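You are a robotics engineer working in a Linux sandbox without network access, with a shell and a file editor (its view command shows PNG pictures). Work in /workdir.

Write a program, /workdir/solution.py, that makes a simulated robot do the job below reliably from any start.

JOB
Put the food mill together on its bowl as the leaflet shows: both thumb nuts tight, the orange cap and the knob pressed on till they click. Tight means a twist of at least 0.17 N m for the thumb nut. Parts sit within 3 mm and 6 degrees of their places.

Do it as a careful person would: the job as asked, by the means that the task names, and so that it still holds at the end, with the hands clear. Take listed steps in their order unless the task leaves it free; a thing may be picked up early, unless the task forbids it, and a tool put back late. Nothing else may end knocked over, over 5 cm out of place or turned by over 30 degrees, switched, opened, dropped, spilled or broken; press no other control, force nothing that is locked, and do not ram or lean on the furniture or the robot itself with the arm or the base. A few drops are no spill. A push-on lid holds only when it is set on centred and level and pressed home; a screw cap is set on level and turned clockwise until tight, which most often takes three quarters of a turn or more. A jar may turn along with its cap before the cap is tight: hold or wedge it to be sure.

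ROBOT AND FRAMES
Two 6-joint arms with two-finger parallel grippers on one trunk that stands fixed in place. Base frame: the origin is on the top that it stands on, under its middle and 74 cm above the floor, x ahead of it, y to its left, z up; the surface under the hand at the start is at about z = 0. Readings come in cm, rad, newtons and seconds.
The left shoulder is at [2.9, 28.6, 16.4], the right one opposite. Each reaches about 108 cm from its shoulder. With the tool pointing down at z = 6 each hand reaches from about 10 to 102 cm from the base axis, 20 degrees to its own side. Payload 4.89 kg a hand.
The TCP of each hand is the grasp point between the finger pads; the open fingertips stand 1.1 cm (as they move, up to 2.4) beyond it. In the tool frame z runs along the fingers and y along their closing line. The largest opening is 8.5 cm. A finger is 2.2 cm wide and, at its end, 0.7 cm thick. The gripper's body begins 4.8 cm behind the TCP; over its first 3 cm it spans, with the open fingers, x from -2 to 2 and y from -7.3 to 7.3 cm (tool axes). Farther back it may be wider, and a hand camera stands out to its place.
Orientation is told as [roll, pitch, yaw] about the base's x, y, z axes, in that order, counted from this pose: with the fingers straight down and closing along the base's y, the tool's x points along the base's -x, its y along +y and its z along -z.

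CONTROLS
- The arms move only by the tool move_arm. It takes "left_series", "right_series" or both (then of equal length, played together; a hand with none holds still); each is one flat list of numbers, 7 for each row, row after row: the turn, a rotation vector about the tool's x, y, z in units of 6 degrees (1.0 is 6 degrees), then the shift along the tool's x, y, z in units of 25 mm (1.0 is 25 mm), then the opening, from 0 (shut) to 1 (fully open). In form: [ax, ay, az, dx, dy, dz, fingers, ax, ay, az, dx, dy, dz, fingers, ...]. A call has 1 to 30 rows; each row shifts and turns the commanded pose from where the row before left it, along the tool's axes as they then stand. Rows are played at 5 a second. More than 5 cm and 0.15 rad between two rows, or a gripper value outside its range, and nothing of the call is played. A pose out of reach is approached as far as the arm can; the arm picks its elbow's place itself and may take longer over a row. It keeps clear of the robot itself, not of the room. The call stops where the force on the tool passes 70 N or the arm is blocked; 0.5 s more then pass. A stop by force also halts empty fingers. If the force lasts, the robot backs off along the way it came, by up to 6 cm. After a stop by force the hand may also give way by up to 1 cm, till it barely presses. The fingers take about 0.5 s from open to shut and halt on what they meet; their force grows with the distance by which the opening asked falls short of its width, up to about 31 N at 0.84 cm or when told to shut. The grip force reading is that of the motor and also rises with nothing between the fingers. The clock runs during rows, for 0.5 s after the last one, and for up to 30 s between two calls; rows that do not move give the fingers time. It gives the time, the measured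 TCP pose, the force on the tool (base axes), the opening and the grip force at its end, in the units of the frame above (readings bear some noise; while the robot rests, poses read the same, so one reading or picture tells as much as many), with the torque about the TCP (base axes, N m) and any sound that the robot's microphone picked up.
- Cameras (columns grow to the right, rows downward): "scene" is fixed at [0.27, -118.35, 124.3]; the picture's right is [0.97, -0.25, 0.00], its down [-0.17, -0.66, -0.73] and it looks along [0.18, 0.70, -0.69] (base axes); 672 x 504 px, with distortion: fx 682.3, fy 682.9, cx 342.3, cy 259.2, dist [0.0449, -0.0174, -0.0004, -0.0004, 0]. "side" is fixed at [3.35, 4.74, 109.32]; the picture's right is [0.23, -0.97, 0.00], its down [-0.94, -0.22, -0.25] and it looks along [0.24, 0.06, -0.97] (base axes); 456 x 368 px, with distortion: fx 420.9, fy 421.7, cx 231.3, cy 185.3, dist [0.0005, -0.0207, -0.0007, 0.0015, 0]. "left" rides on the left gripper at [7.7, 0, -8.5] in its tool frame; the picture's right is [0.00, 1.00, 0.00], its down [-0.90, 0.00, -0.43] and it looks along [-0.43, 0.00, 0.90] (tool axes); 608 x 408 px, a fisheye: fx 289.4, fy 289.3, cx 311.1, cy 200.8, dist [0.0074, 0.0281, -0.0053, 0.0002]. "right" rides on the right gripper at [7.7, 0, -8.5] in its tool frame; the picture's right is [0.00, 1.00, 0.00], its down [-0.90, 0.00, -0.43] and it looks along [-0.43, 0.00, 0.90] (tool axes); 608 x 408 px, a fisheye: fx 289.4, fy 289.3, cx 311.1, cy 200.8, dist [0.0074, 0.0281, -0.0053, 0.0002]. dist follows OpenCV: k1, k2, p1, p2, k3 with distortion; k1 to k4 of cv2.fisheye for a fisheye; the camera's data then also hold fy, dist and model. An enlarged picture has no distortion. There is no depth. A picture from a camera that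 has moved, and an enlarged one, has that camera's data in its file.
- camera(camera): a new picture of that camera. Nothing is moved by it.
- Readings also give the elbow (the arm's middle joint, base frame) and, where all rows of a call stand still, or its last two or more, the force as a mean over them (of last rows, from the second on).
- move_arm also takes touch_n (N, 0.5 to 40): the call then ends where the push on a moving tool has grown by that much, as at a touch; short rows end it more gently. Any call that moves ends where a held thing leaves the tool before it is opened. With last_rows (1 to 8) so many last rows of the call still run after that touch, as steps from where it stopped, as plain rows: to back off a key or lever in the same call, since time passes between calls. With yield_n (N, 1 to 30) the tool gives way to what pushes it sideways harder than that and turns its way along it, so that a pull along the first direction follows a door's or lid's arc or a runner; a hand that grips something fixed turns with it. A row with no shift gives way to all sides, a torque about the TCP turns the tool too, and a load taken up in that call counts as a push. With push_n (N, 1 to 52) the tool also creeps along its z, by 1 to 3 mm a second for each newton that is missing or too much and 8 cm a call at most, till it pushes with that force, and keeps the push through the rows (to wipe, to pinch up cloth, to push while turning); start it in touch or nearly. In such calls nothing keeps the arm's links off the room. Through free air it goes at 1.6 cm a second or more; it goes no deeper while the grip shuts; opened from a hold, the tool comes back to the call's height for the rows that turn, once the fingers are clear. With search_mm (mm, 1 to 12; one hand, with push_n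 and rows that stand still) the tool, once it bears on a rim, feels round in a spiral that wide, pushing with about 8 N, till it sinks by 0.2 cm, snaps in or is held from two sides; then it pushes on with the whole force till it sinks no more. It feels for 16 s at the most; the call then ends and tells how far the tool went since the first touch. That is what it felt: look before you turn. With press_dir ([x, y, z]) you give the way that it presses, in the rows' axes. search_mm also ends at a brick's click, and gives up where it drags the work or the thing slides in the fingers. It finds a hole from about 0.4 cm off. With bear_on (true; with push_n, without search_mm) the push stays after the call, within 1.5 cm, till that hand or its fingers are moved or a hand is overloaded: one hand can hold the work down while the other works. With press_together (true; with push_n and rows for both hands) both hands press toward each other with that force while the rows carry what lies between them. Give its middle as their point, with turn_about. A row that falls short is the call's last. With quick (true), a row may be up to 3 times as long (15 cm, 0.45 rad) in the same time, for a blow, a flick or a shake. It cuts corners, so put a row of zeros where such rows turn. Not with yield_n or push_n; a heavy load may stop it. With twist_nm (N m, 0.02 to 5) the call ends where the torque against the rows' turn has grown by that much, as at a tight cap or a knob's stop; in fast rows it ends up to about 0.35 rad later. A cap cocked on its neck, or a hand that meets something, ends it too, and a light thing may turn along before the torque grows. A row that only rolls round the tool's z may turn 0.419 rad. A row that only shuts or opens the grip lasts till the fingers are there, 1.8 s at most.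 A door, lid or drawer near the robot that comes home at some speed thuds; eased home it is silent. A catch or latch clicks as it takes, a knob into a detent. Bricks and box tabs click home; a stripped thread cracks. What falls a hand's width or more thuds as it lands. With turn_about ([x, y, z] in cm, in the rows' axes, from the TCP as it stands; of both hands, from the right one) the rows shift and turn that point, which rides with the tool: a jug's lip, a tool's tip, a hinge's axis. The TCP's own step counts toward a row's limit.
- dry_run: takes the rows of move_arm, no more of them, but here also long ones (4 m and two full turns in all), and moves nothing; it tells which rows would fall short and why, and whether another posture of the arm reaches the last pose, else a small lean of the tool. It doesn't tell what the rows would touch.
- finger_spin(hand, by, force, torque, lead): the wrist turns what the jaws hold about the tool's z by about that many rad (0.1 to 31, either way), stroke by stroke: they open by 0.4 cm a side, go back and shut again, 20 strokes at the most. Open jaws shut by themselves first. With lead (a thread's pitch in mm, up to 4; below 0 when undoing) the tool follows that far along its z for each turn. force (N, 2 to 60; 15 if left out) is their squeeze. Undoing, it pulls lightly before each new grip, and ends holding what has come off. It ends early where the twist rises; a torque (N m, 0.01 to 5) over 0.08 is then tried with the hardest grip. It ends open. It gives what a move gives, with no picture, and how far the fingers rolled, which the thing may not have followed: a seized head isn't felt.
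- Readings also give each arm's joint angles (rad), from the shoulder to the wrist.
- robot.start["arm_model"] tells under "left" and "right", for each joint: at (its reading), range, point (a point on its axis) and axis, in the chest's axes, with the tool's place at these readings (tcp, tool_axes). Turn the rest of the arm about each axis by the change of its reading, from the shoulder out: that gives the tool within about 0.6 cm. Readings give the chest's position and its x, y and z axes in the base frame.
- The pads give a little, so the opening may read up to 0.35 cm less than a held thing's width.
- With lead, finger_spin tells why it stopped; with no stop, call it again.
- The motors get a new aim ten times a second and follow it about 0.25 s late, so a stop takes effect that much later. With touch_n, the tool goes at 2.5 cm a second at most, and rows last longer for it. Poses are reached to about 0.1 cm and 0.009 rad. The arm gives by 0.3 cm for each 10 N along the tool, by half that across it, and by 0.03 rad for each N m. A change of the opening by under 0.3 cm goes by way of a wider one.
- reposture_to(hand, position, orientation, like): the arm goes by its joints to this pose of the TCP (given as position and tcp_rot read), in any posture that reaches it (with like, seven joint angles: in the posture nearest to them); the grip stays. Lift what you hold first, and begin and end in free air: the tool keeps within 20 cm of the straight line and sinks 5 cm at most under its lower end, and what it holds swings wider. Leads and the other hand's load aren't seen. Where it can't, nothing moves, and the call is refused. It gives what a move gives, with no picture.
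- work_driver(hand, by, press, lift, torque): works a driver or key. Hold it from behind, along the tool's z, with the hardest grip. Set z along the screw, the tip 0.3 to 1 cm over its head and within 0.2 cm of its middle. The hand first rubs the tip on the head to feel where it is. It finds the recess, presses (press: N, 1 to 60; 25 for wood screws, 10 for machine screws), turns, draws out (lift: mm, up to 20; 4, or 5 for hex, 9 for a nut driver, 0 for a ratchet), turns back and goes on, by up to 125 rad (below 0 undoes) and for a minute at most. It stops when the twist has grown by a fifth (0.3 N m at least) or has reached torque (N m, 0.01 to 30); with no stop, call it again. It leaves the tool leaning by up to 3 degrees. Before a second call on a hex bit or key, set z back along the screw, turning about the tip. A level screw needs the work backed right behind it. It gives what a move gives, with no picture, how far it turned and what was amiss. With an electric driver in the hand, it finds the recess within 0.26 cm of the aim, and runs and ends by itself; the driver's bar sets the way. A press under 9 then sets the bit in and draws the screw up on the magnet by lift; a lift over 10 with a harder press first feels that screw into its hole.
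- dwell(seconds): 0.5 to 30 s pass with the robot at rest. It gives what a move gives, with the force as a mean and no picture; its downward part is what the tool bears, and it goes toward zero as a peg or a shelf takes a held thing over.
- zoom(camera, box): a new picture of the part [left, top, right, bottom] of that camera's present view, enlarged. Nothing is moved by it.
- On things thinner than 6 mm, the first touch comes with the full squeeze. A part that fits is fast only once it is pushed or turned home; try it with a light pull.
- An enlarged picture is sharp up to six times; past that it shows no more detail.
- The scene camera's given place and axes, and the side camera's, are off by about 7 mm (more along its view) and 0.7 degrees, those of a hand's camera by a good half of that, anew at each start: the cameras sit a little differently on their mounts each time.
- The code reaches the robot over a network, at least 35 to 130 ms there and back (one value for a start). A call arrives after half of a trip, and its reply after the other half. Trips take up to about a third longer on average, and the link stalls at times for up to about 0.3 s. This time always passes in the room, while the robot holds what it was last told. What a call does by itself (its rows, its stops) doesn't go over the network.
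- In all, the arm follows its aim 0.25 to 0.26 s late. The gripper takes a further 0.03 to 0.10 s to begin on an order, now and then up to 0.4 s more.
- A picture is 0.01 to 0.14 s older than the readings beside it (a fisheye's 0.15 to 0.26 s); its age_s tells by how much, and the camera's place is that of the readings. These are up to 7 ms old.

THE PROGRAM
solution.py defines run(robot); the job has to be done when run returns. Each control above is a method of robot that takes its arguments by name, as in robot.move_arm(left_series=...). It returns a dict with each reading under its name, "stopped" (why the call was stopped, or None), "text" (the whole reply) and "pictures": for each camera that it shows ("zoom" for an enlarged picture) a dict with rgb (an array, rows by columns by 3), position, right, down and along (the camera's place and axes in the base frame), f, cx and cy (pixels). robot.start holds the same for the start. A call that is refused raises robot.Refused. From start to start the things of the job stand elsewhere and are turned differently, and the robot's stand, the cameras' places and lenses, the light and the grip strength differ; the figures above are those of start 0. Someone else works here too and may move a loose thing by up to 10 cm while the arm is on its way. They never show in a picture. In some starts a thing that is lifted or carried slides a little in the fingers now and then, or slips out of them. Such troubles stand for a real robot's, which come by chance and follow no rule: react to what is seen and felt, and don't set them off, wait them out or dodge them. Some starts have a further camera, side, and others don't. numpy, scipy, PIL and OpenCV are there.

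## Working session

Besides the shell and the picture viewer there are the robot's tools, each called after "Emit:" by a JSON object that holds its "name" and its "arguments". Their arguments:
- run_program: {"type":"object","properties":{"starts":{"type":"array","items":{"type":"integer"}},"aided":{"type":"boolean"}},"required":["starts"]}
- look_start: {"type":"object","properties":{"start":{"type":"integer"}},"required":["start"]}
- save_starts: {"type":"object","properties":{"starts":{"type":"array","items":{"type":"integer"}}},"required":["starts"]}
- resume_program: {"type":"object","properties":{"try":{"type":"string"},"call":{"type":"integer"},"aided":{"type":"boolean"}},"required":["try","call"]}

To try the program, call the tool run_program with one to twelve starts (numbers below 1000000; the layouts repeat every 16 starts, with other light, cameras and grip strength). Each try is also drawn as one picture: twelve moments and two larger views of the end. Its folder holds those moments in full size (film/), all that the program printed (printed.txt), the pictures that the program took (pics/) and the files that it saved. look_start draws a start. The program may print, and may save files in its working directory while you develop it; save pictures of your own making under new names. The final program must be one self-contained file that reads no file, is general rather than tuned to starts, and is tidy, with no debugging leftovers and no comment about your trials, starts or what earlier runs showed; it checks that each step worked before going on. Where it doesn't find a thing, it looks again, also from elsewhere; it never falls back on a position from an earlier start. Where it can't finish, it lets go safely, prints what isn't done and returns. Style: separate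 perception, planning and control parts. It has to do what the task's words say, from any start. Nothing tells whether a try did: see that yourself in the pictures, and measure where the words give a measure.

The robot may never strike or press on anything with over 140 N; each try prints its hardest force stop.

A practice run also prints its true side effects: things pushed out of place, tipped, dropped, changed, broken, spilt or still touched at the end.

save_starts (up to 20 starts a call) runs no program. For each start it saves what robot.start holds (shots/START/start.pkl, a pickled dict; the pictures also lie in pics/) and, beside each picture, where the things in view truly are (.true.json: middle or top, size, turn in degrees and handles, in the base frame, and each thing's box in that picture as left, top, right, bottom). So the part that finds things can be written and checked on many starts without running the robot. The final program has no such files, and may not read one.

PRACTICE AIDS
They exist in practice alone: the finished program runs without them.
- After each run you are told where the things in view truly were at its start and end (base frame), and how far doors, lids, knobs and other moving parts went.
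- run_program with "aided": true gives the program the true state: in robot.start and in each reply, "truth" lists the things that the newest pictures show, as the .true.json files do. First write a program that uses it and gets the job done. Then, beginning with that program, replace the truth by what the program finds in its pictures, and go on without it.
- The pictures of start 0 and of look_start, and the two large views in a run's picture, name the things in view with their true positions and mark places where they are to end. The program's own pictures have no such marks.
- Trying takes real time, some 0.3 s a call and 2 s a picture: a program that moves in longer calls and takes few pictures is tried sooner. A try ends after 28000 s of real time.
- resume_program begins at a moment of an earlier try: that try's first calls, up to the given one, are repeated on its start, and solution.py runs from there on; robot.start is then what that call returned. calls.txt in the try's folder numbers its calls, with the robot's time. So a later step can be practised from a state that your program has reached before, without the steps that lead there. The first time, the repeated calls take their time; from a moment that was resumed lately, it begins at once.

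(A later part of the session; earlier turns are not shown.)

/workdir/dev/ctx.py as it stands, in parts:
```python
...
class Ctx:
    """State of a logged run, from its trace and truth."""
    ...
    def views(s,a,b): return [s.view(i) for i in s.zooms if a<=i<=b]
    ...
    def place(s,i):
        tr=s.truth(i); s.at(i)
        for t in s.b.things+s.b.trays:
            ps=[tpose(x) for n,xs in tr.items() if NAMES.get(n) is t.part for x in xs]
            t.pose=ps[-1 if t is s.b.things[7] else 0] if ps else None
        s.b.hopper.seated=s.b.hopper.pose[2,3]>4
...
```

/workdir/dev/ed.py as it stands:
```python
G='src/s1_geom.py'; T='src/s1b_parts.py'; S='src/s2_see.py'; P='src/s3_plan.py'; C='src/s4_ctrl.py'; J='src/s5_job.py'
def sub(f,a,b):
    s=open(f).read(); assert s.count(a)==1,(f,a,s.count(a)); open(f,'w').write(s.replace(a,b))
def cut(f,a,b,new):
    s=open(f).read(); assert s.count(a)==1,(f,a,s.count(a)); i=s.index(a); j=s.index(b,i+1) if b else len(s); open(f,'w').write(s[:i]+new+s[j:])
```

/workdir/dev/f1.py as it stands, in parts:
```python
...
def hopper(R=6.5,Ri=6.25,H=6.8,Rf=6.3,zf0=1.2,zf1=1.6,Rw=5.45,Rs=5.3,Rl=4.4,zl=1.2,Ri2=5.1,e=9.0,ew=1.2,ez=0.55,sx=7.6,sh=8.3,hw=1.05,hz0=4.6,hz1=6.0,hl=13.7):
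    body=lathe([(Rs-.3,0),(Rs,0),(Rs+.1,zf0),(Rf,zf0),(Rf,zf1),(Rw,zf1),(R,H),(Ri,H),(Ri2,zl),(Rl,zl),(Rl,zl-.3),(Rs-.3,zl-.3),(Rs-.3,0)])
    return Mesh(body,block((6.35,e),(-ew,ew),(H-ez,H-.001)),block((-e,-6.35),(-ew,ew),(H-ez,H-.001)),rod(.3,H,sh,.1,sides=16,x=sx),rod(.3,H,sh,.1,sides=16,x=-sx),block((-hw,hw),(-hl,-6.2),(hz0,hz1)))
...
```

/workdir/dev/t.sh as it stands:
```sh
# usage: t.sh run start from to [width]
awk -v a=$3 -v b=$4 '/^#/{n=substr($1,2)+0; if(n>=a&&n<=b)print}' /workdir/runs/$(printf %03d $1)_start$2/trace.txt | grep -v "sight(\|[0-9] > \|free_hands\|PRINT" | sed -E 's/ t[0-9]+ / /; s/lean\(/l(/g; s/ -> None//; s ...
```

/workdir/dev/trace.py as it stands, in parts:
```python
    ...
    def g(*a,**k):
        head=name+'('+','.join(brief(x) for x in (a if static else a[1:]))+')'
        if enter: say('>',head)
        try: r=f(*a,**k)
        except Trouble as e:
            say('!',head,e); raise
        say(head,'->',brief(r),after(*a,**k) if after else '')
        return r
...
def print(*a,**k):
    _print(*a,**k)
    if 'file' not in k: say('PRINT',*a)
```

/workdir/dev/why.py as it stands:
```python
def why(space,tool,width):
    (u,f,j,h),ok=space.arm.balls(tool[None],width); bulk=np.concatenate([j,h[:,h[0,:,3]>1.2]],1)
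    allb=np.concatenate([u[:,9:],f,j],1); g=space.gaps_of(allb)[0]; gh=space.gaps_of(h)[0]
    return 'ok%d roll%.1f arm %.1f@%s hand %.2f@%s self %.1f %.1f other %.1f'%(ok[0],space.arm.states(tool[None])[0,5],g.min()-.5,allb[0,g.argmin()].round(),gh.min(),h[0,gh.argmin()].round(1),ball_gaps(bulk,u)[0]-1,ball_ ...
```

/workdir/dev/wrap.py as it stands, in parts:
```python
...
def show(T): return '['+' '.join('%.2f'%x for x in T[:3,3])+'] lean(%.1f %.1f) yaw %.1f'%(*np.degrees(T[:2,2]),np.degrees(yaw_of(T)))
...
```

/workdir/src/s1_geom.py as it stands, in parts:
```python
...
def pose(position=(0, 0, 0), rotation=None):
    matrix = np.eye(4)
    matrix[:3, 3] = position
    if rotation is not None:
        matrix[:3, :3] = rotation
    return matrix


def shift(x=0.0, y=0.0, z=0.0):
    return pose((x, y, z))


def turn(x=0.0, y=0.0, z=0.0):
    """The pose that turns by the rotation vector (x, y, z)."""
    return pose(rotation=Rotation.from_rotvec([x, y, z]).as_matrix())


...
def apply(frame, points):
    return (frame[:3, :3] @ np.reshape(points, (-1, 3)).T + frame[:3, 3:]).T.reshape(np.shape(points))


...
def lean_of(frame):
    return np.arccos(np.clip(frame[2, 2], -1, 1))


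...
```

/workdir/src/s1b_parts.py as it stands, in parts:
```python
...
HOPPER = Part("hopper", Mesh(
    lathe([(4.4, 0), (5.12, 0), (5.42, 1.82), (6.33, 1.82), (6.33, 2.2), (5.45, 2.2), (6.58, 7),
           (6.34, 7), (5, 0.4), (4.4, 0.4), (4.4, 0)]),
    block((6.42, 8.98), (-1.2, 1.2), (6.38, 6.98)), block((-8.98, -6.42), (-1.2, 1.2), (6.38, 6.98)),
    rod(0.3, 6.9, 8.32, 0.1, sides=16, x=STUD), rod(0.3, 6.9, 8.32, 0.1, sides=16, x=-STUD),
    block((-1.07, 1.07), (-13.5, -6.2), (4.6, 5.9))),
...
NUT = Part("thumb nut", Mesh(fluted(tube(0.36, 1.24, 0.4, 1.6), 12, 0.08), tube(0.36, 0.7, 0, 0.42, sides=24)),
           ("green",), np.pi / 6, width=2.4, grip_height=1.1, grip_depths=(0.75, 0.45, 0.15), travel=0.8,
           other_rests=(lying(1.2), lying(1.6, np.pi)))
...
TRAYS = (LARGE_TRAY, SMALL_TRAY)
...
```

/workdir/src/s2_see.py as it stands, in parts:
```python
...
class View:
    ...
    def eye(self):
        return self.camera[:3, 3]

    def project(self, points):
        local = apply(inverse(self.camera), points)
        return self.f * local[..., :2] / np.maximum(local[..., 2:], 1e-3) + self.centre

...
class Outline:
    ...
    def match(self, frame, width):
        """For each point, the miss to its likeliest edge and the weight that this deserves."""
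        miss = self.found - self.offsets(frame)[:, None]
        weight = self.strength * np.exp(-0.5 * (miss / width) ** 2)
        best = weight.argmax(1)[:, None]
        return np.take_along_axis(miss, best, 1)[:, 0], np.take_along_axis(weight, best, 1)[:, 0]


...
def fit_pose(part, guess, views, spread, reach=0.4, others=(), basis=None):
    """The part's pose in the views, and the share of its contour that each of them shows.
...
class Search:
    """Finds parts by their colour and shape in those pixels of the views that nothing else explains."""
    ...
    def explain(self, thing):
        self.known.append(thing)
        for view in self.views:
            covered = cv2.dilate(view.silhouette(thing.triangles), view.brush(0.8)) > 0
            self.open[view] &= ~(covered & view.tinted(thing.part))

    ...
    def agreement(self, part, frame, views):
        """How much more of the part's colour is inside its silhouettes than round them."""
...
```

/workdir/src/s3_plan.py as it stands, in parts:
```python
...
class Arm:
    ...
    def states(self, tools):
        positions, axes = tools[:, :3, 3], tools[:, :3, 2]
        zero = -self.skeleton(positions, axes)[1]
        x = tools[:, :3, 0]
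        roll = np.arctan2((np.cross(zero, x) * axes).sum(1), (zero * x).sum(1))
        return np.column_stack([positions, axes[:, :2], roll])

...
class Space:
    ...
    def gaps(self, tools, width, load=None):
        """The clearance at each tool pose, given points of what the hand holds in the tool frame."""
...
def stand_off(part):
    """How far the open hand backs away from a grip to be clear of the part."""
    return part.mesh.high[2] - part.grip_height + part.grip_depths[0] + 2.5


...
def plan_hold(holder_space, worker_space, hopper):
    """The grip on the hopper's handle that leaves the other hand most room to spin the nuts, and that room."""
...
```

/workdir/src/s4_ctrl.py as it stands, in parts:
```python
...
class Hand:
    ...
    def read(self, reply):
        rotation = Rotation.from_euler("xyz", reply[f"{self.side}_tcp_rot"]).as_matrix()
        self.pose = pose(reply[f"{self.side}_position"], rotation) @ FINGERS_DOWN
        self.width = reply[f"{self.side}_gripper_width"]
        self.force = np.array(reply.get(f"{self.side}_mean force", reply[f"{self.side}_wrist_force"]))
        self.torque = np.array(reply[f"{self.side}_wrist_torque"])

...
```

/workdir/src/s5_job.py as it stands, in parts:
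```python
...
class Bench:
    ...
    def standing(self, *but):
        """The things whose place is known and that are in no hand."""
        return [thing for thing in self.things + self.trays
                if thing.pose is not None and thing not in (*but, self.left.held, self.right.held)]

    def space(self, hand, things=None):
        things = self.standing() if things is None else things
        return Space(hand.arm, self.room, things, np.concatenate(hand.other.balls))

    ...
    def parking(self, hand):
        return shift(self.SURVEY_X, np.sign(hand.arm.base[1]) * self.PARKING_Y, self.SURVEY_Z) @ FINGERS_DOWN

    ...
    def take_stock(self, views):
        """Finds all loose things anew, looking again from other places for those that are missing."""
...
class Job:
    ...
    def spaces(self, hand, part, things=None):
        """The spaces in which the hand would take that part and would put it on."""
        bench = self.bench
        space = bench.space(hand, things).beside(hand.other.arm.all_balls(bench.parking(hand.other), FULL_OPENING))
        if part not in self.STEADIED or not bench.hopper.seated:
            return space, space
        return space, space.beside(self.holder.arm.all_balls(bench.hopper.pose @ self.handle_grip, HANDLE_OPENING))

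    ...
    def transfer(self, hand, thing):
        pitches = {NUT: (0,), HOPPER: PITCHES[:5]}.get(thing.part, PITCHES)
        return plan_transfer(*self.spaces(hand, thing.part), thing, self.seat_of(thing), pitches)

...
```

```bash
cd /workdir && cat dev/why.py; bash dev/t.sh 29 29 215 290 170 | head -30; bash dev/t.sh 29 27 685 741 170 | head -14
```

```text
def why(space,tool,width):
    (u,f,j,h),ok=space.arm.balls(tool[None],width); bulk=np.concatenate([j,h[:,h[0,:,3]>1.2]],1)
    allb=np.concatenate([u[:,9:],f,j],1); g=space.gaps_of(allb)[0]; gh=space.gaps_of(h)[0]
    return 'ok%d roll%.1f arm %.1f@%s hand %.2f@%s self %.1f %.1f other %.1f'%(ok[0],space.arm.states(tool[None])[0,5],g.min()-.5,allb[0,g.argmin()].round(),gh.min(),h[0,gh.argmin()].round(1),ball_gaps(bulk,u)[0]-1,ball_gaps(bulk[:,j.shape[1]:],f)[0]-1,ball_gaps(np.concatenate([u[:,-6:],f,bulk],1),space.other_arm[None])[0]-2)
#221 pick w2.40 held [30.12 -17.94 4.40] l(-0.3 0.1) yaw 90.2 err[0.02 -0.04 -0.00] dyaw0.2 tilt0.0
#225 glance(left,.) -> True hopper [19.17 8.24 5.20] l(0.0 0.0) yaw -109.3 err[-0.09 -0.02 -0.04] dyaw-0.3 tilt0.0 sc0.74
#228 hold_handle() w2.18 F[-0.03  0.13  0.4 ]
#231 watch_load(right) w2.40 held [19.02 8.05 16.81] l(0.1 -0.1) yaw 71.1 err[0.02 0.05 0.01] dyaw0.1 tilt0.0
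#233 glance(right,.) -> True hopper [19.25 8.26 5.20] l(0.0 0.0) yaw -110.2 err[0.00 0.15 -0.04] dyaw-1.2 tilt0.0 sc0.74
#234 line_up [19.09 8.23 12.20] l(0.0 0.0) yaw 70.1 w2.40 held [19.02 8.05 16.81] l(0.1 -0.1) yaw 71.1 err[0.02 0.05 0.01] dyaw0.1 tilt0.0
#239 fd(1.90) -> False z15.80 F[-0.6  0.4 -0.9] [19.13 8.21 13.78] l(0.1 -0.1) yaw 70.2 
#243 fd(2.08) -> True z15.45 F[-0.4 -1.1  1. ] [19.34 8.30 13.43] l(0.1 -0.0) yaw 70.2 
#247 fd(2.08) -> True z15.43 F[ 0.4  0.3 -1.5] [19.29 8.29 13.41] l(0.1 -0.0) yaw 70.2 
#251 fd(2.06) -> True z15.43 F[-0.1  0.  -0.5] [19.24 8.30 13.41] l(0.1 -0.1) yaw 70.2 
#255 fd(2.06) -> True z15.44 F[1.2 0.2 0.3] [19.04 8.31 13.42] l(0.1 -0.0) yaw 70.2 
#259 fd(2.07) -> True z14.20 F[ 0.9  0.4 -1.6] [19.24 8.31 12.18] l(0.1 -0.0) yaw 70.3 
#259 insert w2.40 held [19.24 8.31 12.18] l(0.1 -0.0) yaw 70.3 err[0.04 0.01 -0.02] dyaw0.3 tilt0.0
#263 ! put_on(bridge bar) there is no clear way for the arm
#274 inspect(right,bridge bar) -> . bridge bar [19.24 8.30 12.21] l(0.5 -0.4) yaw 70.4 err[0.05 -0.00 0.01] dyaw0.4 tilt0.0 sc0.90 | hopper [19.25 8.23 5.20] l(0.0 0.0) y
#274 locate(right,bridge bar) -> . bridge bar [19.24 8.30 12.21] l(0.5 -0.4) yaw 70.4 err[0.05 -0.00 0.01] dyaw0.4 tilt0.0 sc0.90
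#283 pick w2.41 held [19.31 8.30 16.36] l(0.3 -0.1) yaw 70.3 err[0.01 0.00 0.06] dyaw-0.7 tilt0.0
#283 ! hold_handle() there is no clear way for the arm
#283 ! put_on(bridge bar) there is no clear way for the arm
#285 ! set_down(right) there is no room to set the bridge bar down
#285 ! set_down(right) there is no room to set the bridge bar down
#285 ! set_down(right) there is no room to set the bridge bar down
#691 inspect(right,bridge bar) -> . bridge bar [24.38 2.84 12.17] l(-0.5 -0.6) yaw -24.1 err[-0.02 0.03 -0.03] dyaw-0.1 tilt0.0 sc0.84 | hopper [24.32 2.83 5.20] l(0.0 0.
#691 check(right,bridge bar) d[-0.051 -0.026 -0.034] r[0.26 1.17 179.36]
#691 put_on(bridge bar) 
#698 locate(right,thumb nut) -> . thumb nut [38.89 3.86 -0.01] l(0.3 0.6) yaw -2.9 err[-0.00 -0.04 -0.01] dyaw8.1 tilt0.0 sc0.80
#698 ! pick there is no clear way for the arm
#698 ! put_on(thumb nut) there is no clear way for the arm
#706 locate(right,thumb nut) -> . thumb nut [38.89 3.89 -0.06] l(0.4 -0.3) yaw -2.8 err[-0.00 -0.01 -0.06] dyaw8.2 tilt0.0 sc0.80
#706 ! pick there is no clear way for the arm
#706 ! put_on(thumb nut) there is no clear way for the arm
#714 locate(right,thumb nut) -> . thumb nut [38.91 3.87 -0.05] l(0.2 -0.1) yaw -3.0 err[0.01 -0.03 -0.05] dyaw8.0 tilt0.0 sc0.80
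#714 ! pick there is no clear way for the arm
#714 ! put_on(thumb nut) there is no clear way for the arm
#722 locate(right,thumb nut) -> . thumb nut [38.89 3.87 -0.04] l(0.2 -0.1) yaw -3.1 err[-0.00 -0.03 -0.04] dyaw7.9 tilt0.0 sc0.80
#722 ! pick there is no clear way for the arm
```

```bash
cd /workdir && cat > dev/q.py <<'E'
exec(open('/workdir/dev/ctx.py').read())
c=Ctx(29,29); c.place(263); b=c.b
for h in b.hands: print(h.side,show(h.pose),h.width,why(b.space(h),h.pose,h.width))
h=b.left; print('park',why(b.space(h),b.parking(h),5)); print(b.room.back,h.arm.states(np.array([h.pose,b.parking(h)])))
sp=b.space(h)
for d in np.eye(3).tolist()+(-np.eye(3)).tolist():
    print(d,[round(sp.gaps(shift(*k*np.array(d))@h.pose,5)[0],1) for k in (1,3,6,10)])
c=Ctx(29,27); c.place(698); b=c.b; j=c.job; j.holder=b.left; j.mill_yaw=np.radians(160)
j.handle_grip=plan_hold(j.spaces(b.left,HOPPER)[0],j.spaces(b.right,HOPPER)[0],b.hopper.pose)[0]
t=min(b.things[6:8],key=lambda t:np.linalg.norm(t.pose[:2,3]-[38.9,3.9])); tr=j.transfer(b.right,t); h=b.right
goal=t.pose@tr.grip@shift(z=-stand_off(NUT)); print(tr.cost,show(goal),why(b.space(h),goal,4.1),'\n',why(b.space(h),h.pose,4.1),b.room.back); print(h.arm.states(np.array([h.pose,goal])))
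sp=b.space(h)
for d in np.eye(3).tolist()+(-np.eye(3)).tolist():
    print(d,[round(sp.gaps(shift(*k*np.array(d))@goal,4.1)[0],1) for k in (1,3,6,10)])
E
OMP_NUM_THREADS=1 python3 dev/q.py
```

```text
left [3.650 13.700 13.530] lean(47.0 -16.4) yaw 160.5 5.03 ok1 roll-1.6 arm 2.5@[-7. 48. 31.  5.] hand 2.45@[ 3.7 10.6 12.   0.4] self 5.9 1.6 other 10.8
right [19.480 8.390 17.740] lean(-0.1 0.1) yaw -109.7 3.64 ok1 roll-0.2 arm 2.5@[ -5. -34.  30.   5.] hand 1.47@[17.4  9.1 15.9  0.4] self 24.6 9.6 other 9.6
park ok1 roll0.4 arm 2.5@[ 2. 25. 26.  5.] hand 3.00@[27.8 39.9 28.4  0.4] self 13.9 8.3 other 13.8
69.0 [[ 3.65  13.7   13.53   0.821 -0.287 -1.606]
 [27.    37.    30.     0.     0.     0.436]]
[1.0, 0.0, 0.0] [np.float64(1.6), np.float64(0.8), np.float64(0.5), np.float64(-3.0)]
[0.0, 1.0, 0.0] [np.float64(1.5), np.float64(1.3), np.float64(0.9), np.float64(-0.0)]
[0.0, 0.0, 1.0] [np.float64(1.6), np.float64(1.6), np.float64(1.6), np.float64(1.6)]
[-1.0, -0.0, -0.0] [np.float64(1.4), np.float64(0.9), np.float64(0.4), np.float64(0.1)]
[-0.0, -1.0, -0.0] [np.float64(1.8), np.float64(1.0), np.float64(-1.9), np.float64(-5.5)]
[-0.0, -0.0, -1.0] [np.float64(1.6), np.float64(1.6), np.float64(1.6), np.float64(-2.2)]
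20.668901309304797 [38.900 3.900 6.444] lean(0.0 0.0) yaw -101.0 ok1 roll-0.7 arm 1.7@[ 41. -14.  31.   5.] hand 1.53@[34.4  4.8 14.   2.6] self 24.4 7.6 other 21.3 
 ok1 roll-1.5 arm 2.5@[  6. -28.  30.   5.] hand 2.80@[35.7 -4.7 11.8  1.7] self 18.0 16.3 other 30.4 69.0
[[39.87  -0.02   8.38  -0.188  0.681 -1.54 ]
 [38.9    3.9    6.444  0.     0.    -0.67 ]]
[1.0, 0.0, 0.0] [np.float64(1.1), np.float64(0.1), np.float64(-2.3), np.float64(-2.9)]
[0.0, 1.0, 0.0] [np.float64(1.5), np.float64(1.1), np.float64(0.7), np.float64(0.2)]
[0.0, 0.0, 1.0] [np.float64(1.1), np.float64(0.2), np.float64(0.1), np.float64(0.3)]
[-1.0, -0.0, -0.0] [np.float64(0.6), np.float64(-1.2), np.float64(-0.7), np.float64(-1.2)]
[-0.0, -1.0, -0.0] [np.float64(1.4), np.float64(-0.2), np.float64(-0.5), np.float64(1.6)]
[-0.0, -0.0, -1.0] [np.float64(1.2), np.float64(0.8), np.float64(-1.7), np.float64(-5.7)]
```

```bash
cd /workdir && cp -r src src_bak_029 && python3 - <<'E'
exec(open('dev/ed.py').read())
sub(S,'''        self.known.append(thing)
        for view in self.views:
''','''        self.known.append(thing)
        for view in self.views if thing.part not in TRAYS else ():
''')
E
cat > dev/loc.py <<'E'
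exec(open('/workdir/dev/ctx.py').read())
def parse(l):
    m=_re.search(r'\[(\S+) (\S+) (\S+)\] lean\((\S+) (\S+)\) yaw (\S+)',l)
    if not m: return None
    x,y,z,a,b,w=map(float,m.groups())
    return shift(x,y,z)@turn(x=-np.radians(b),y=np.radians(a))@turn(z=np.radians(w))
rng=np.random.default_rng(1)
for s in map(int,sys.argv[1:]):
    c=Ctx(29,s); b=c.b; seen={}
    L=c.trace.splitlines(); stock={}
    for n,l in enumerate(L):
        if l.startswith('    '):
            name=l.split(' [')[0].strip(); stock.setdefault(name,[]).append(parse(l)); continue
        if ' take_stock(' in l and '> take' not in l: stock={}
        m=_re.match(r'#(\d+) t\d+ locate\((\w+),([\w ]+)\) -> (\S+)',l)
        if not m: continue
        i,side,name,res=int(m[1]),m[2],m[3],m[4]
        if seen.get((name,res),0)>=2: continue
        seen[name,res]=seen.get((name,res),0)+1
        zs=[z for z in c.zooms if z<=i]
        if res=='None':
            zs=zs[:-10]
        zs=zs[-2:]; c.place(zs[-1]); views=[c.view(z) for z in zs]
        things=[t for t in b.things if t.part.name==name and t.pose is not None]
        t=min(things,key=lambda t:np.linalg.norm(views[0].project(t.middle)-views[0].size/2)); part=t.part
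        if t.pose[2,3]>4: continue
        gs=[g for g in stock.get(name,[]) if g is not None and np.linalg.norm(g[:2,3]-t.pose[:2,3])<2]
        guess=gs[0] if gs else t.pose; others=b.standing(t)
        spread=np.maximum(part.spread,[0,0,0,.08,.08,0]); search=Search(views,b.room,others)
        def test(g):
            f,sh=fit_pose(part,g,views,spread,0.3+part.mesh.radius/12,others); return f,sh,search.agreement(part,f,views)
        f,sh,ag=test(guess); neg=[]
        for k in range(3):
            a=rng.uniform(0,6.28); d=rng.uniform(1,2.5); _,s2,a2=test(shift(d*np.cos(a),d*np.sin(a),0)@guess); neg.append('%.2f/%.2f/%.1f'%(s2.mean(),a2,np.linalg.norm(apply(_,part.mesh.middle)-t.middle)))
        print(s,i,name[:6],res[0],'g%.2f'%np.linalg.norm(apply(guess,part.mesh.middle)-t.middle),'sh',sh.round(2),'ag%.2f'%ag,'e%.2f'%np.linalg.norm(apply(f,part.mesh.middle)-t.middle),'ln%.0f'%np.degrees(lean_of(f)),'neg',*neg,flush=True)
E
export OMP_NUM_THREADS=1; (python3 dev/loc.py 18 19 20 21 22 23 > /tmp/a.txt 2>&1 & python3 dev/loc.py 24 25 26 27 28 29 > /tmp/b.txt 2>&1; wait); cat /tmp/a.txt /tmp/b.txt | sort -s -k3,3
```

```text
19 232 bridge . g0.09 sh [0.89 0.86] ag0.83 e0.04 ln0 neg 0.70/0.82/0.4 0.19/0.11/3.5 0.12/0.36/1.2
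20 206 bridge . g0.12 sh [0.96 0.94] ag0.79 e0.04 ln1 neg 0.54/0.34/0.8 0.94/0.79/0.0 0.75/0.66/1.7
21 199 bridge . g0.11 sh [0.91 0.88] ag0.85 e0.04 ln3 neg 0.70/0.76/1.0 0.37/0.22/1.4 0.69/0.77/1.2
22 520 bridge . g0.08 sh [0.94 0.94] ag0.67 e0.06 ln1 neg 0.22/-0.26/2.9 0.52/-0.47/2.5 0.52/-0.47/2.5
24 198 bridge . g0.05 sh [0.85 0.94] ag0.77 e0.02 ln1 neg 0.42/-0.29/2.5 0.43/0.56/0.7 0.40/0.39/2.4
24 536 bridge . g0.09 sh [0.93 0.91] ag0.82 e0.03 ln14 neg 0.92/0.82/0.0 0.69/0.67/1.7 0.68/0.62/2.5
26 210 bridge . g0.15 sh [0.81 0.94] ag0.77 e0.04 ln1 neg 0.66/0.62/2.8 0.65/0.59/2.5 0.66/0.62/2.8
26 251 bridge . g0.18 sh [0.84 0.94] ag0.77 e0.06 ln1 neg 0.71/0.77/0.1 0.89/0.77/0.1 0.65/0.60/2.5
27 636 bridge . g0.05 sh [0.9  0.93] ag0.83 e0.04 ln1 neg 0.37/-0.31/2.4 0.68/0.73/1.7 0.42/-0.32/3.0
28 344 bridge N g0.07 sh [0.83 0.92] ag0.78 e0.05 ln1 neg 0.57/0.65/1.7 0.33/0.31/1.2 0.66/0.65/1.7
28 350 bridge . g0.07 sh [0.89 0.93] ag0.79 e0.09 ln2 neg 0.29/-0.33/3.1 0.40/-0.34/2.4 0.41/-0.34/2.5
29 212 bridge . g0.09 sh [0.93 0.94] ag0.65 e0.02 ln0 neg 0.34/-0.24/2.9 0.74/0.58/1.1 0.68/0.55/0.4
26 683 crank . g0.13 sh [0.76 0.8 ] ag0.69 e0.09 ln7 neg 0.30/0.15/2.0 0.19/-0.16/1.6 0.32/0.41/1.4
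26 697 crank . g0.13 sh [0.8  0.82] ag0.69 e0.06 ln7 neg 0.32/-0.18/1.5 0.28/-0.10/1.8 0.21/0.08/1.6
18 60 hopper . g0.14 sh [0.73 0.69] ag0.94 e0.09 ln0 neg 0.20/0.23/2.6 0.27/0.32/2.2 0.48/0.87/0.2
19 61 hopper . g0.25 sh [0.74 0.64] ag0.93 e0.12 ln0 neg 0.31/0.58/1.1 0.69/0.93/0.1 0.32/0.41/1.7
20 60 hopper . g0.29 sh [0.73 0.62] ag0.92 e0.12 ln0 neg 0.67/0.92/0.1 0.67/0.92/0.1 0.67/0.92/0.1
21 61 hopper . g0.30 sh [0.72 0.62] ag0.93 e0.07 ln0 neg 0.67/0.93/0.1 0.66/0.93/0.1 0.36/0.73/0.7
22 93 hopper . g0.26 sh [0.76 0.66] ag0.92 e0.14 ln0 neg 0.32/0.42/1.4 0.49/0.64/0.7 0.71/0.92/0.1
23 60 hopper . g0.18 sh [0.68 0.65] ag0.93 e0.08 ln0 neg 0.22/0.40/1.8 0.23/0.29/2.7 0.66/0.93/0.1
24 60 hopper . g0.23 sh [0.7  0.65] ag0.94 e0.10 ln0 neg 0.27/0.62/1.3 0.30/0.39/1.6 0.35/0.57/1.0
25 60 hopper . g0.14 sh [0.71 0.62] ag0.94 e0.11 ln0 neg 0.43/0.81/0.5 0.67/0.94/0.1 0.28/0.48/1.5
26 60 hopper . g0.20 sh [0.75 0.65] ag0.92 e0.12 ln0 neg 0.70/0.92/0.1 0.38/0.61/0.8 0.40/0.78/0.9
27 60 hopper . g0.08 sh [0.73 0.64] ag0.94 e0.08 ln0 neg 0.61/0.93/0.1 0.69/0.94/0.1 0.27/0.43/1.5
28 61 hopper . g0.21 sh [0.7  0.65] ag0.93 e0.08 ln0 neg 0.29/0.37/1.7 0.57/0.90/0.2 0.58/0.93/0.1
29 61 hopper . g0.07 sh [0.74 0.67] ag0.93 e0.09 ln0 neg 0.71/0.93/0.1 0.30/0.48/1.1 0.27/0.41/1.9
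18 153 paddle N g0.37 sh [0.87 0.8 ] ag0.83 e0.03 ln8 neg 0.25/0.56/1.7 0.41/0.79/1.1 0.23/0.56/1.2
18 182 paddle N g0.41 sh [0.85 0.79] ag0.85 e0.04 ln8 neg 0.52/0.85/0.5 0.48/0.81/0.5 0.23/0.37/2.9
19 129 paddle . g0.25 sh [0.89 0.84] ag0.86 e0.07 ln0 neg 0.37/0.73/0.7 0.57/0.84/0.5 0.17/0.29/2.4
20 133 paddle . g0.20 sh [0.9  0.84] ag0.83 e0.09 ln0 neg 0.26/0.56/1.2 0.15/0.38/2.4 0.48/0.81/0.9
21 128 paddle . g0.12 sh [0.85 0.79] ag0.83 e0.07 ln2 neg 0.42/0.73/0.8 0.19/0.43/1.4 0.21/0.34/2.7
22 161 paddle . g0.12 sh [0.92 0.86] ag0.83 e0.07 ln0 neg 0.30/0.72/0.7 0.13/0.38/2.9 0.78/0.83/0.1
23 151 paddle N g0.09 sh [0.86 0.79] ag0.78 e0.07 ln0 neg 0.56/0.78/0.1 0.14/0.36/1.6 0.83/0.78/0.1
23 180 paddle N g0.05 sh [0.87 0.81] ag0.78 e0.06 ln0 neg 0.26/0.48/2.6 0.21/0.49/0.8 0.84/0.78/0.1
24 128 paddle . g0.08 sh [0.85 0.81] ag0.84 e0.05 ln2 neg 0.23/0.36/2.7 0.24/0.43/1.8 0.57/0.81/0.4
26 139 paddle . g0.25 sh [0.85 0.82] ag0.87 e0.05 ln0 neg 0.84/0.87/0.0 0.18/0.19/2.5 0.36/0.77/0.7
27 193 paddle N g0.06 sh [0.83 0.76] ag0.79 e0.08 ln0 neg 0.80/0.79/0.1 0.23/0.25/1.4 0.18/0.21/1.9
27 222 paddle N g0.05 sh [0.83 0.73] ag0.81 e0.06 ln0 neg 0.18/0.36/2.6 0.15/0.41/1.8 0.21/0.32/2.3
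27 549 paddle . g0.04 sh [0.8  0.74] ag0.80 e0.05 ln0 neg 0.21/0.55/1.6 0.23/0.25/1.7 0.44/0.74/0.4
28 158 paddle . g0.27 sh [0.9  0.81] ag0.87 e0.03 ln0 neg 0.66/0.87/0.1 0.15/0.48/1.3 0.17/0.60/1.0
29 129 paddle . g0.16 sh [0.87 0.78] ag0.80 e0.08 ln0 neg 0.26/0.23/1.4 0.25/0.21/1.8 0.23/0.25/1.3
18 96 sieve  . g0.11 sh [0.9  0.85] ag0.89 e0.04 ln0 neg 0.36/0.36/1.7 0.30/0.54/1.4 0.33/0.39/1.4
19 94 sieve  . g0.13 sh [0.9  0.85] ag0.91 e0.08 ln0 neg 0.24/0.41/1.5 0.35/0.28/2.1 0.36/0.25/2.3
20 97 sieve  . g0.14 sh [0.9  0.79] ag0.93 e0.09 ln0 neg 0.28/0.51/1.3 0.48/0.86/0.3 0.25/0.47/1.3
21 93 sieve  . g0.20 sh [0.88 0.82] ag0.93 e0.07 ln0 neg 0.40/0.22/2.6 0.26/0.46/1.5 0.25/0.40/1.7
22 126 sieve  . g0.11 sh [0.93 0.83] ag0.89 e0.04 ln0 neg 0.32/0.42/2.0 0.40/0.42/1.7 0.33/0.44/1.5
23 93 sieve  . g0.11 sh [0.88 0.81] ag0.91 e0.07 ln0 neg 0.35/0.44/2.0 0.33/0.47/1.9 0.18/0.49/1.3
24 93 sieve  . g0.06 sh [0.89 0.75] ag0.93 e0.08 ln1 neg 0.35/0.39/1.7 0.31/0.52/1.1 0.29/0.40/1.5
26 105 sieve  . g0.08 sh [0.9  0.79] ag0.90 e0.02 ln0 neg 0.19/0.31/2.4 0.42/0.28/2.1 0.51/0.30/2.8
27 96 sieve  . g0.08 sh [0.82 0.8 ] ag0.89 e0.11 ln1 neg 0.30/0.40/1.2 0.34/0.38/1.9 0.41/0.36/1.8
27 135 sieve  . g0.12 sh [0.89 0.85] ag0.93 e0.09 ln0 neg 0.32/0.32/2.0 0.38/0.40/1.8 0.40/0.47/1.6
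28 117 sieve  N g0.10 sh [0.85 0.87] ag0.88 e0.10 ln0 neg 0.28/0.34/1.9 0.24/0.40/1.6 0.43/0.42/1.8
28 124 sieve  . g0.10 sh [0.92 0.86] ag0.87 e0.08 ln1 neg 0.40/0.37/1.9 0.27/0.26/2.3 0.33/0.45/1.3
29 94 sieve  . g0.05 sh [0.89 0.83] ag0.92 e0.05 ln0 neg 0.37/0.31/2.3 0.37/0.30/2.1 0.23/0.68/0.5
19 189 sleeve N g0.03 sh [0.59 0.79] ag0.75 e0.04 ln0 neg 0.17/0.31/1.4 0.17/-0.10/1.8 0.13/-0.20/2.0
19 196 sleeve . g0.03 sh [0.6 0.8] ag0.78 e0.05 ln0 neg 0.19/0.17/2.0 0.12/-0.06/2.4 0.17/0.10/1.7
20 170 sleeve . g0.25 sh [0.79 0.75] ag0.80 e0.02 ln0 neg 0.19/-0.06/2.0 0.13/-0.18/1.7 0.40/0.70/1.1
21 164 sleeve . g0.20 sh [0.63 0.81] ag0.71 e0.03 ln0 neg 0.16/-0.33/2.0 0.16/0.21/2.0 0.16/0.03/2.6
22 219 sleeve N g0.04 sh [0.66 0.78] ag0.84 e0.03 ln0 neg 0.19/0.26/1.5 0.08/-0.16/1.8 0.16/-0.18/1.8
22 248 sleeve N g0.01 sh [0.66 0.83] ag0.70 e0.02 ln0 neg 0.10/0.13/2.1 0.13/0.05/1.6 0.15/0.24/2.0
22 459 sleeve . g0.03 sh [0.63 0.83] ag0.72 e0.01 ln0 neg 0.11/-0.02/1.7 0.13/0.17/1.4 0.10/-0.18/1.8
22 485 sleeve . g0.00 sh [0.73 0.85] ag0.92 e0.05 ln0 neg 0.13/-0.20/1.8 0.17/0.33/1.3 0.08/-0.12/1.5
24 163 sleeve . g0.09 sh [0.79 0.77] ag0.91 e0.06 ln0 neg 0.15/0.02/1.6 0.13/-0.09/1.6 0.13/-0.05/2.2
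26 174 sleeve . g0.09 sh [0.75 0.82] ag0.73 e0.04 ln0 neg 0.18/0.19/1.1 0.14/0.25/1.8 0.13/-0.14/1.5
27 584 sleeve . g0.09 sh [0.78 0.82] ag0.89 e0.07 ln0 neg 0.09/-0.17/2.4 0.13/-0.26/2.1 0.11/0.11/1.2
28 196 sleeve . g0.11 sh [0.65 0.82] ag0.70 e0.07 ln0 neg 0.14/-0.25/1.8 0.19/0.24/2.0 0.15/-0.23/1.8
28 284 sleeve . g0.00 sh [0.64 0.8 ] ag0.89 e0.09 ln0 neg 0.10/-0.18/1.7 0.13/-0.20/1.7 0.16/0.16/2.0
29 164 sleeve . g0.07 sh [0.72 0.82] ag0.82 e0.06 ln0 neg 0.19/0.39/0.7 0.15/0.12/2.0 0.15/0.05/1.3
19 303 thumb  N g0.03 sh [0.67 0.7 ] ag0.94 e0.03 ln1 neg 0.15/0.24/1.1 0.14/-0.07/2.5 0.16/0.06/1.4
19 309 thumb  . g0.27 sh [0.75 0.76] ag0.97 e0.05 ln1 neg 0.09/-0.13/2.3 0.10/-0.17/2.3 0.09/0.01/1.7
19 533 thumb  N g0.03 sh [0.79 0.74] ag0.94 e0.03 ln1 neg 0.15/0.07/1.5 0.16/0.36/0.9 0.13/-0.08/2.7
19 574 thumb  . g0.03 sh [0.73 0.74] ag0.95 e0.03 ln0 neg 0.14/-0.06/2.0 0.15/0.02/1.5 0.13/0.12/1.8
21 248 thumb  . g0.54 sh [0.82 0.77] ag0.97 e0.08 ln1 neg 0.08/-0.19/2.6 0.10/-0.23/2.3 0.15/0.21/1.3
21 281 thumb  N g0.06 sh [0. 0.] ag0.02 e0.06 ln0 neg 0.08/0.03/1.5 0.09/-0.04/2.3 0.03/0.03/2.1
21 311 thumb  N g0.01 sh [0.79 0.75] ag0.93 e0.01 ln1 neg 0.19/0.09/1.6 0.21/-0.23/2.4 0.13/-0.10/2.4
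21 317 thumb  . g0.05 sh [0.77 0.78] ag0.97 e0.11 ln1 neg 0.10/-0.21/2.4 0.14/0.09/1.4 0.09/-0.16/2.4
22 646 thumb  N g0.05 sh [0.81 0.71] ag0.94 e0.05 ln0 neg 0.12/0.13/1.7 0.14/0.07/2.3 0.09/-0.10/2.4
22 652 thumb  . g0.03 sh [0.69 0.75] ag0.96 e0.08 ln2 neg 0.11/0.02/1.7 0.14/-0.23/2.5 0.15/0.30/1.0
22 672 thumb  . g0.00 sh [0.83 0.77] ag0.97 e0.07 ln0 neg 0.11/0.18/1.6 0.14/0.18/1.7 0.12/-0.23/2.4
26 317 thumb  . g0.11 sh [0.78 0.79] ag0.97 e0.05 ln1 neg 0.09/-0.19/2.2 0.13/0.09/1.5 0.12/0.12/1.3
26 327 thumb  . g0.11 sh [0.82 0.8 ] ag0.97 e0.03 ln1 neg 0.13/0.18/1.2 0.14/0.12/1.4 0.13/0.08/1.5
26 370 thumb  N g0.24 sh [0. 0.] ag0.00 e0.24 ln0 neg 0.00/0.00/1.3 0.00/0.00/1.0 0.00/0.00/1.6
27 698 thumb  . g0.14 sh [0.8  0.69] ag0.95 e0.04 ln1 neg 0.10/0.21/1.6 0.13/-0.09/2.4 0.11/-0.13/2.4
27 706 thumb  . g0.14 sh [0.79 0.72] ag0.95 e0.06 ln1 neg 0.11/-0.17/2.5 0.12/0.05/1.5 0.11/-0.14/2.4
28 423 thumb  . g0.08 sh [0.82 0.78] ag0.93 e0.06 ln2 neg 0.17/0.19/1.4 0.11/0.00/1.7 0.12/-0.13/2.3
28 442 thumb  . g0.00 sh [0.8  0.75] ag0.97 e0.07 ln0 neg 0.08/0.15/1.3 0.07/-0.06/1.9 0.17/0.23/1.3
```

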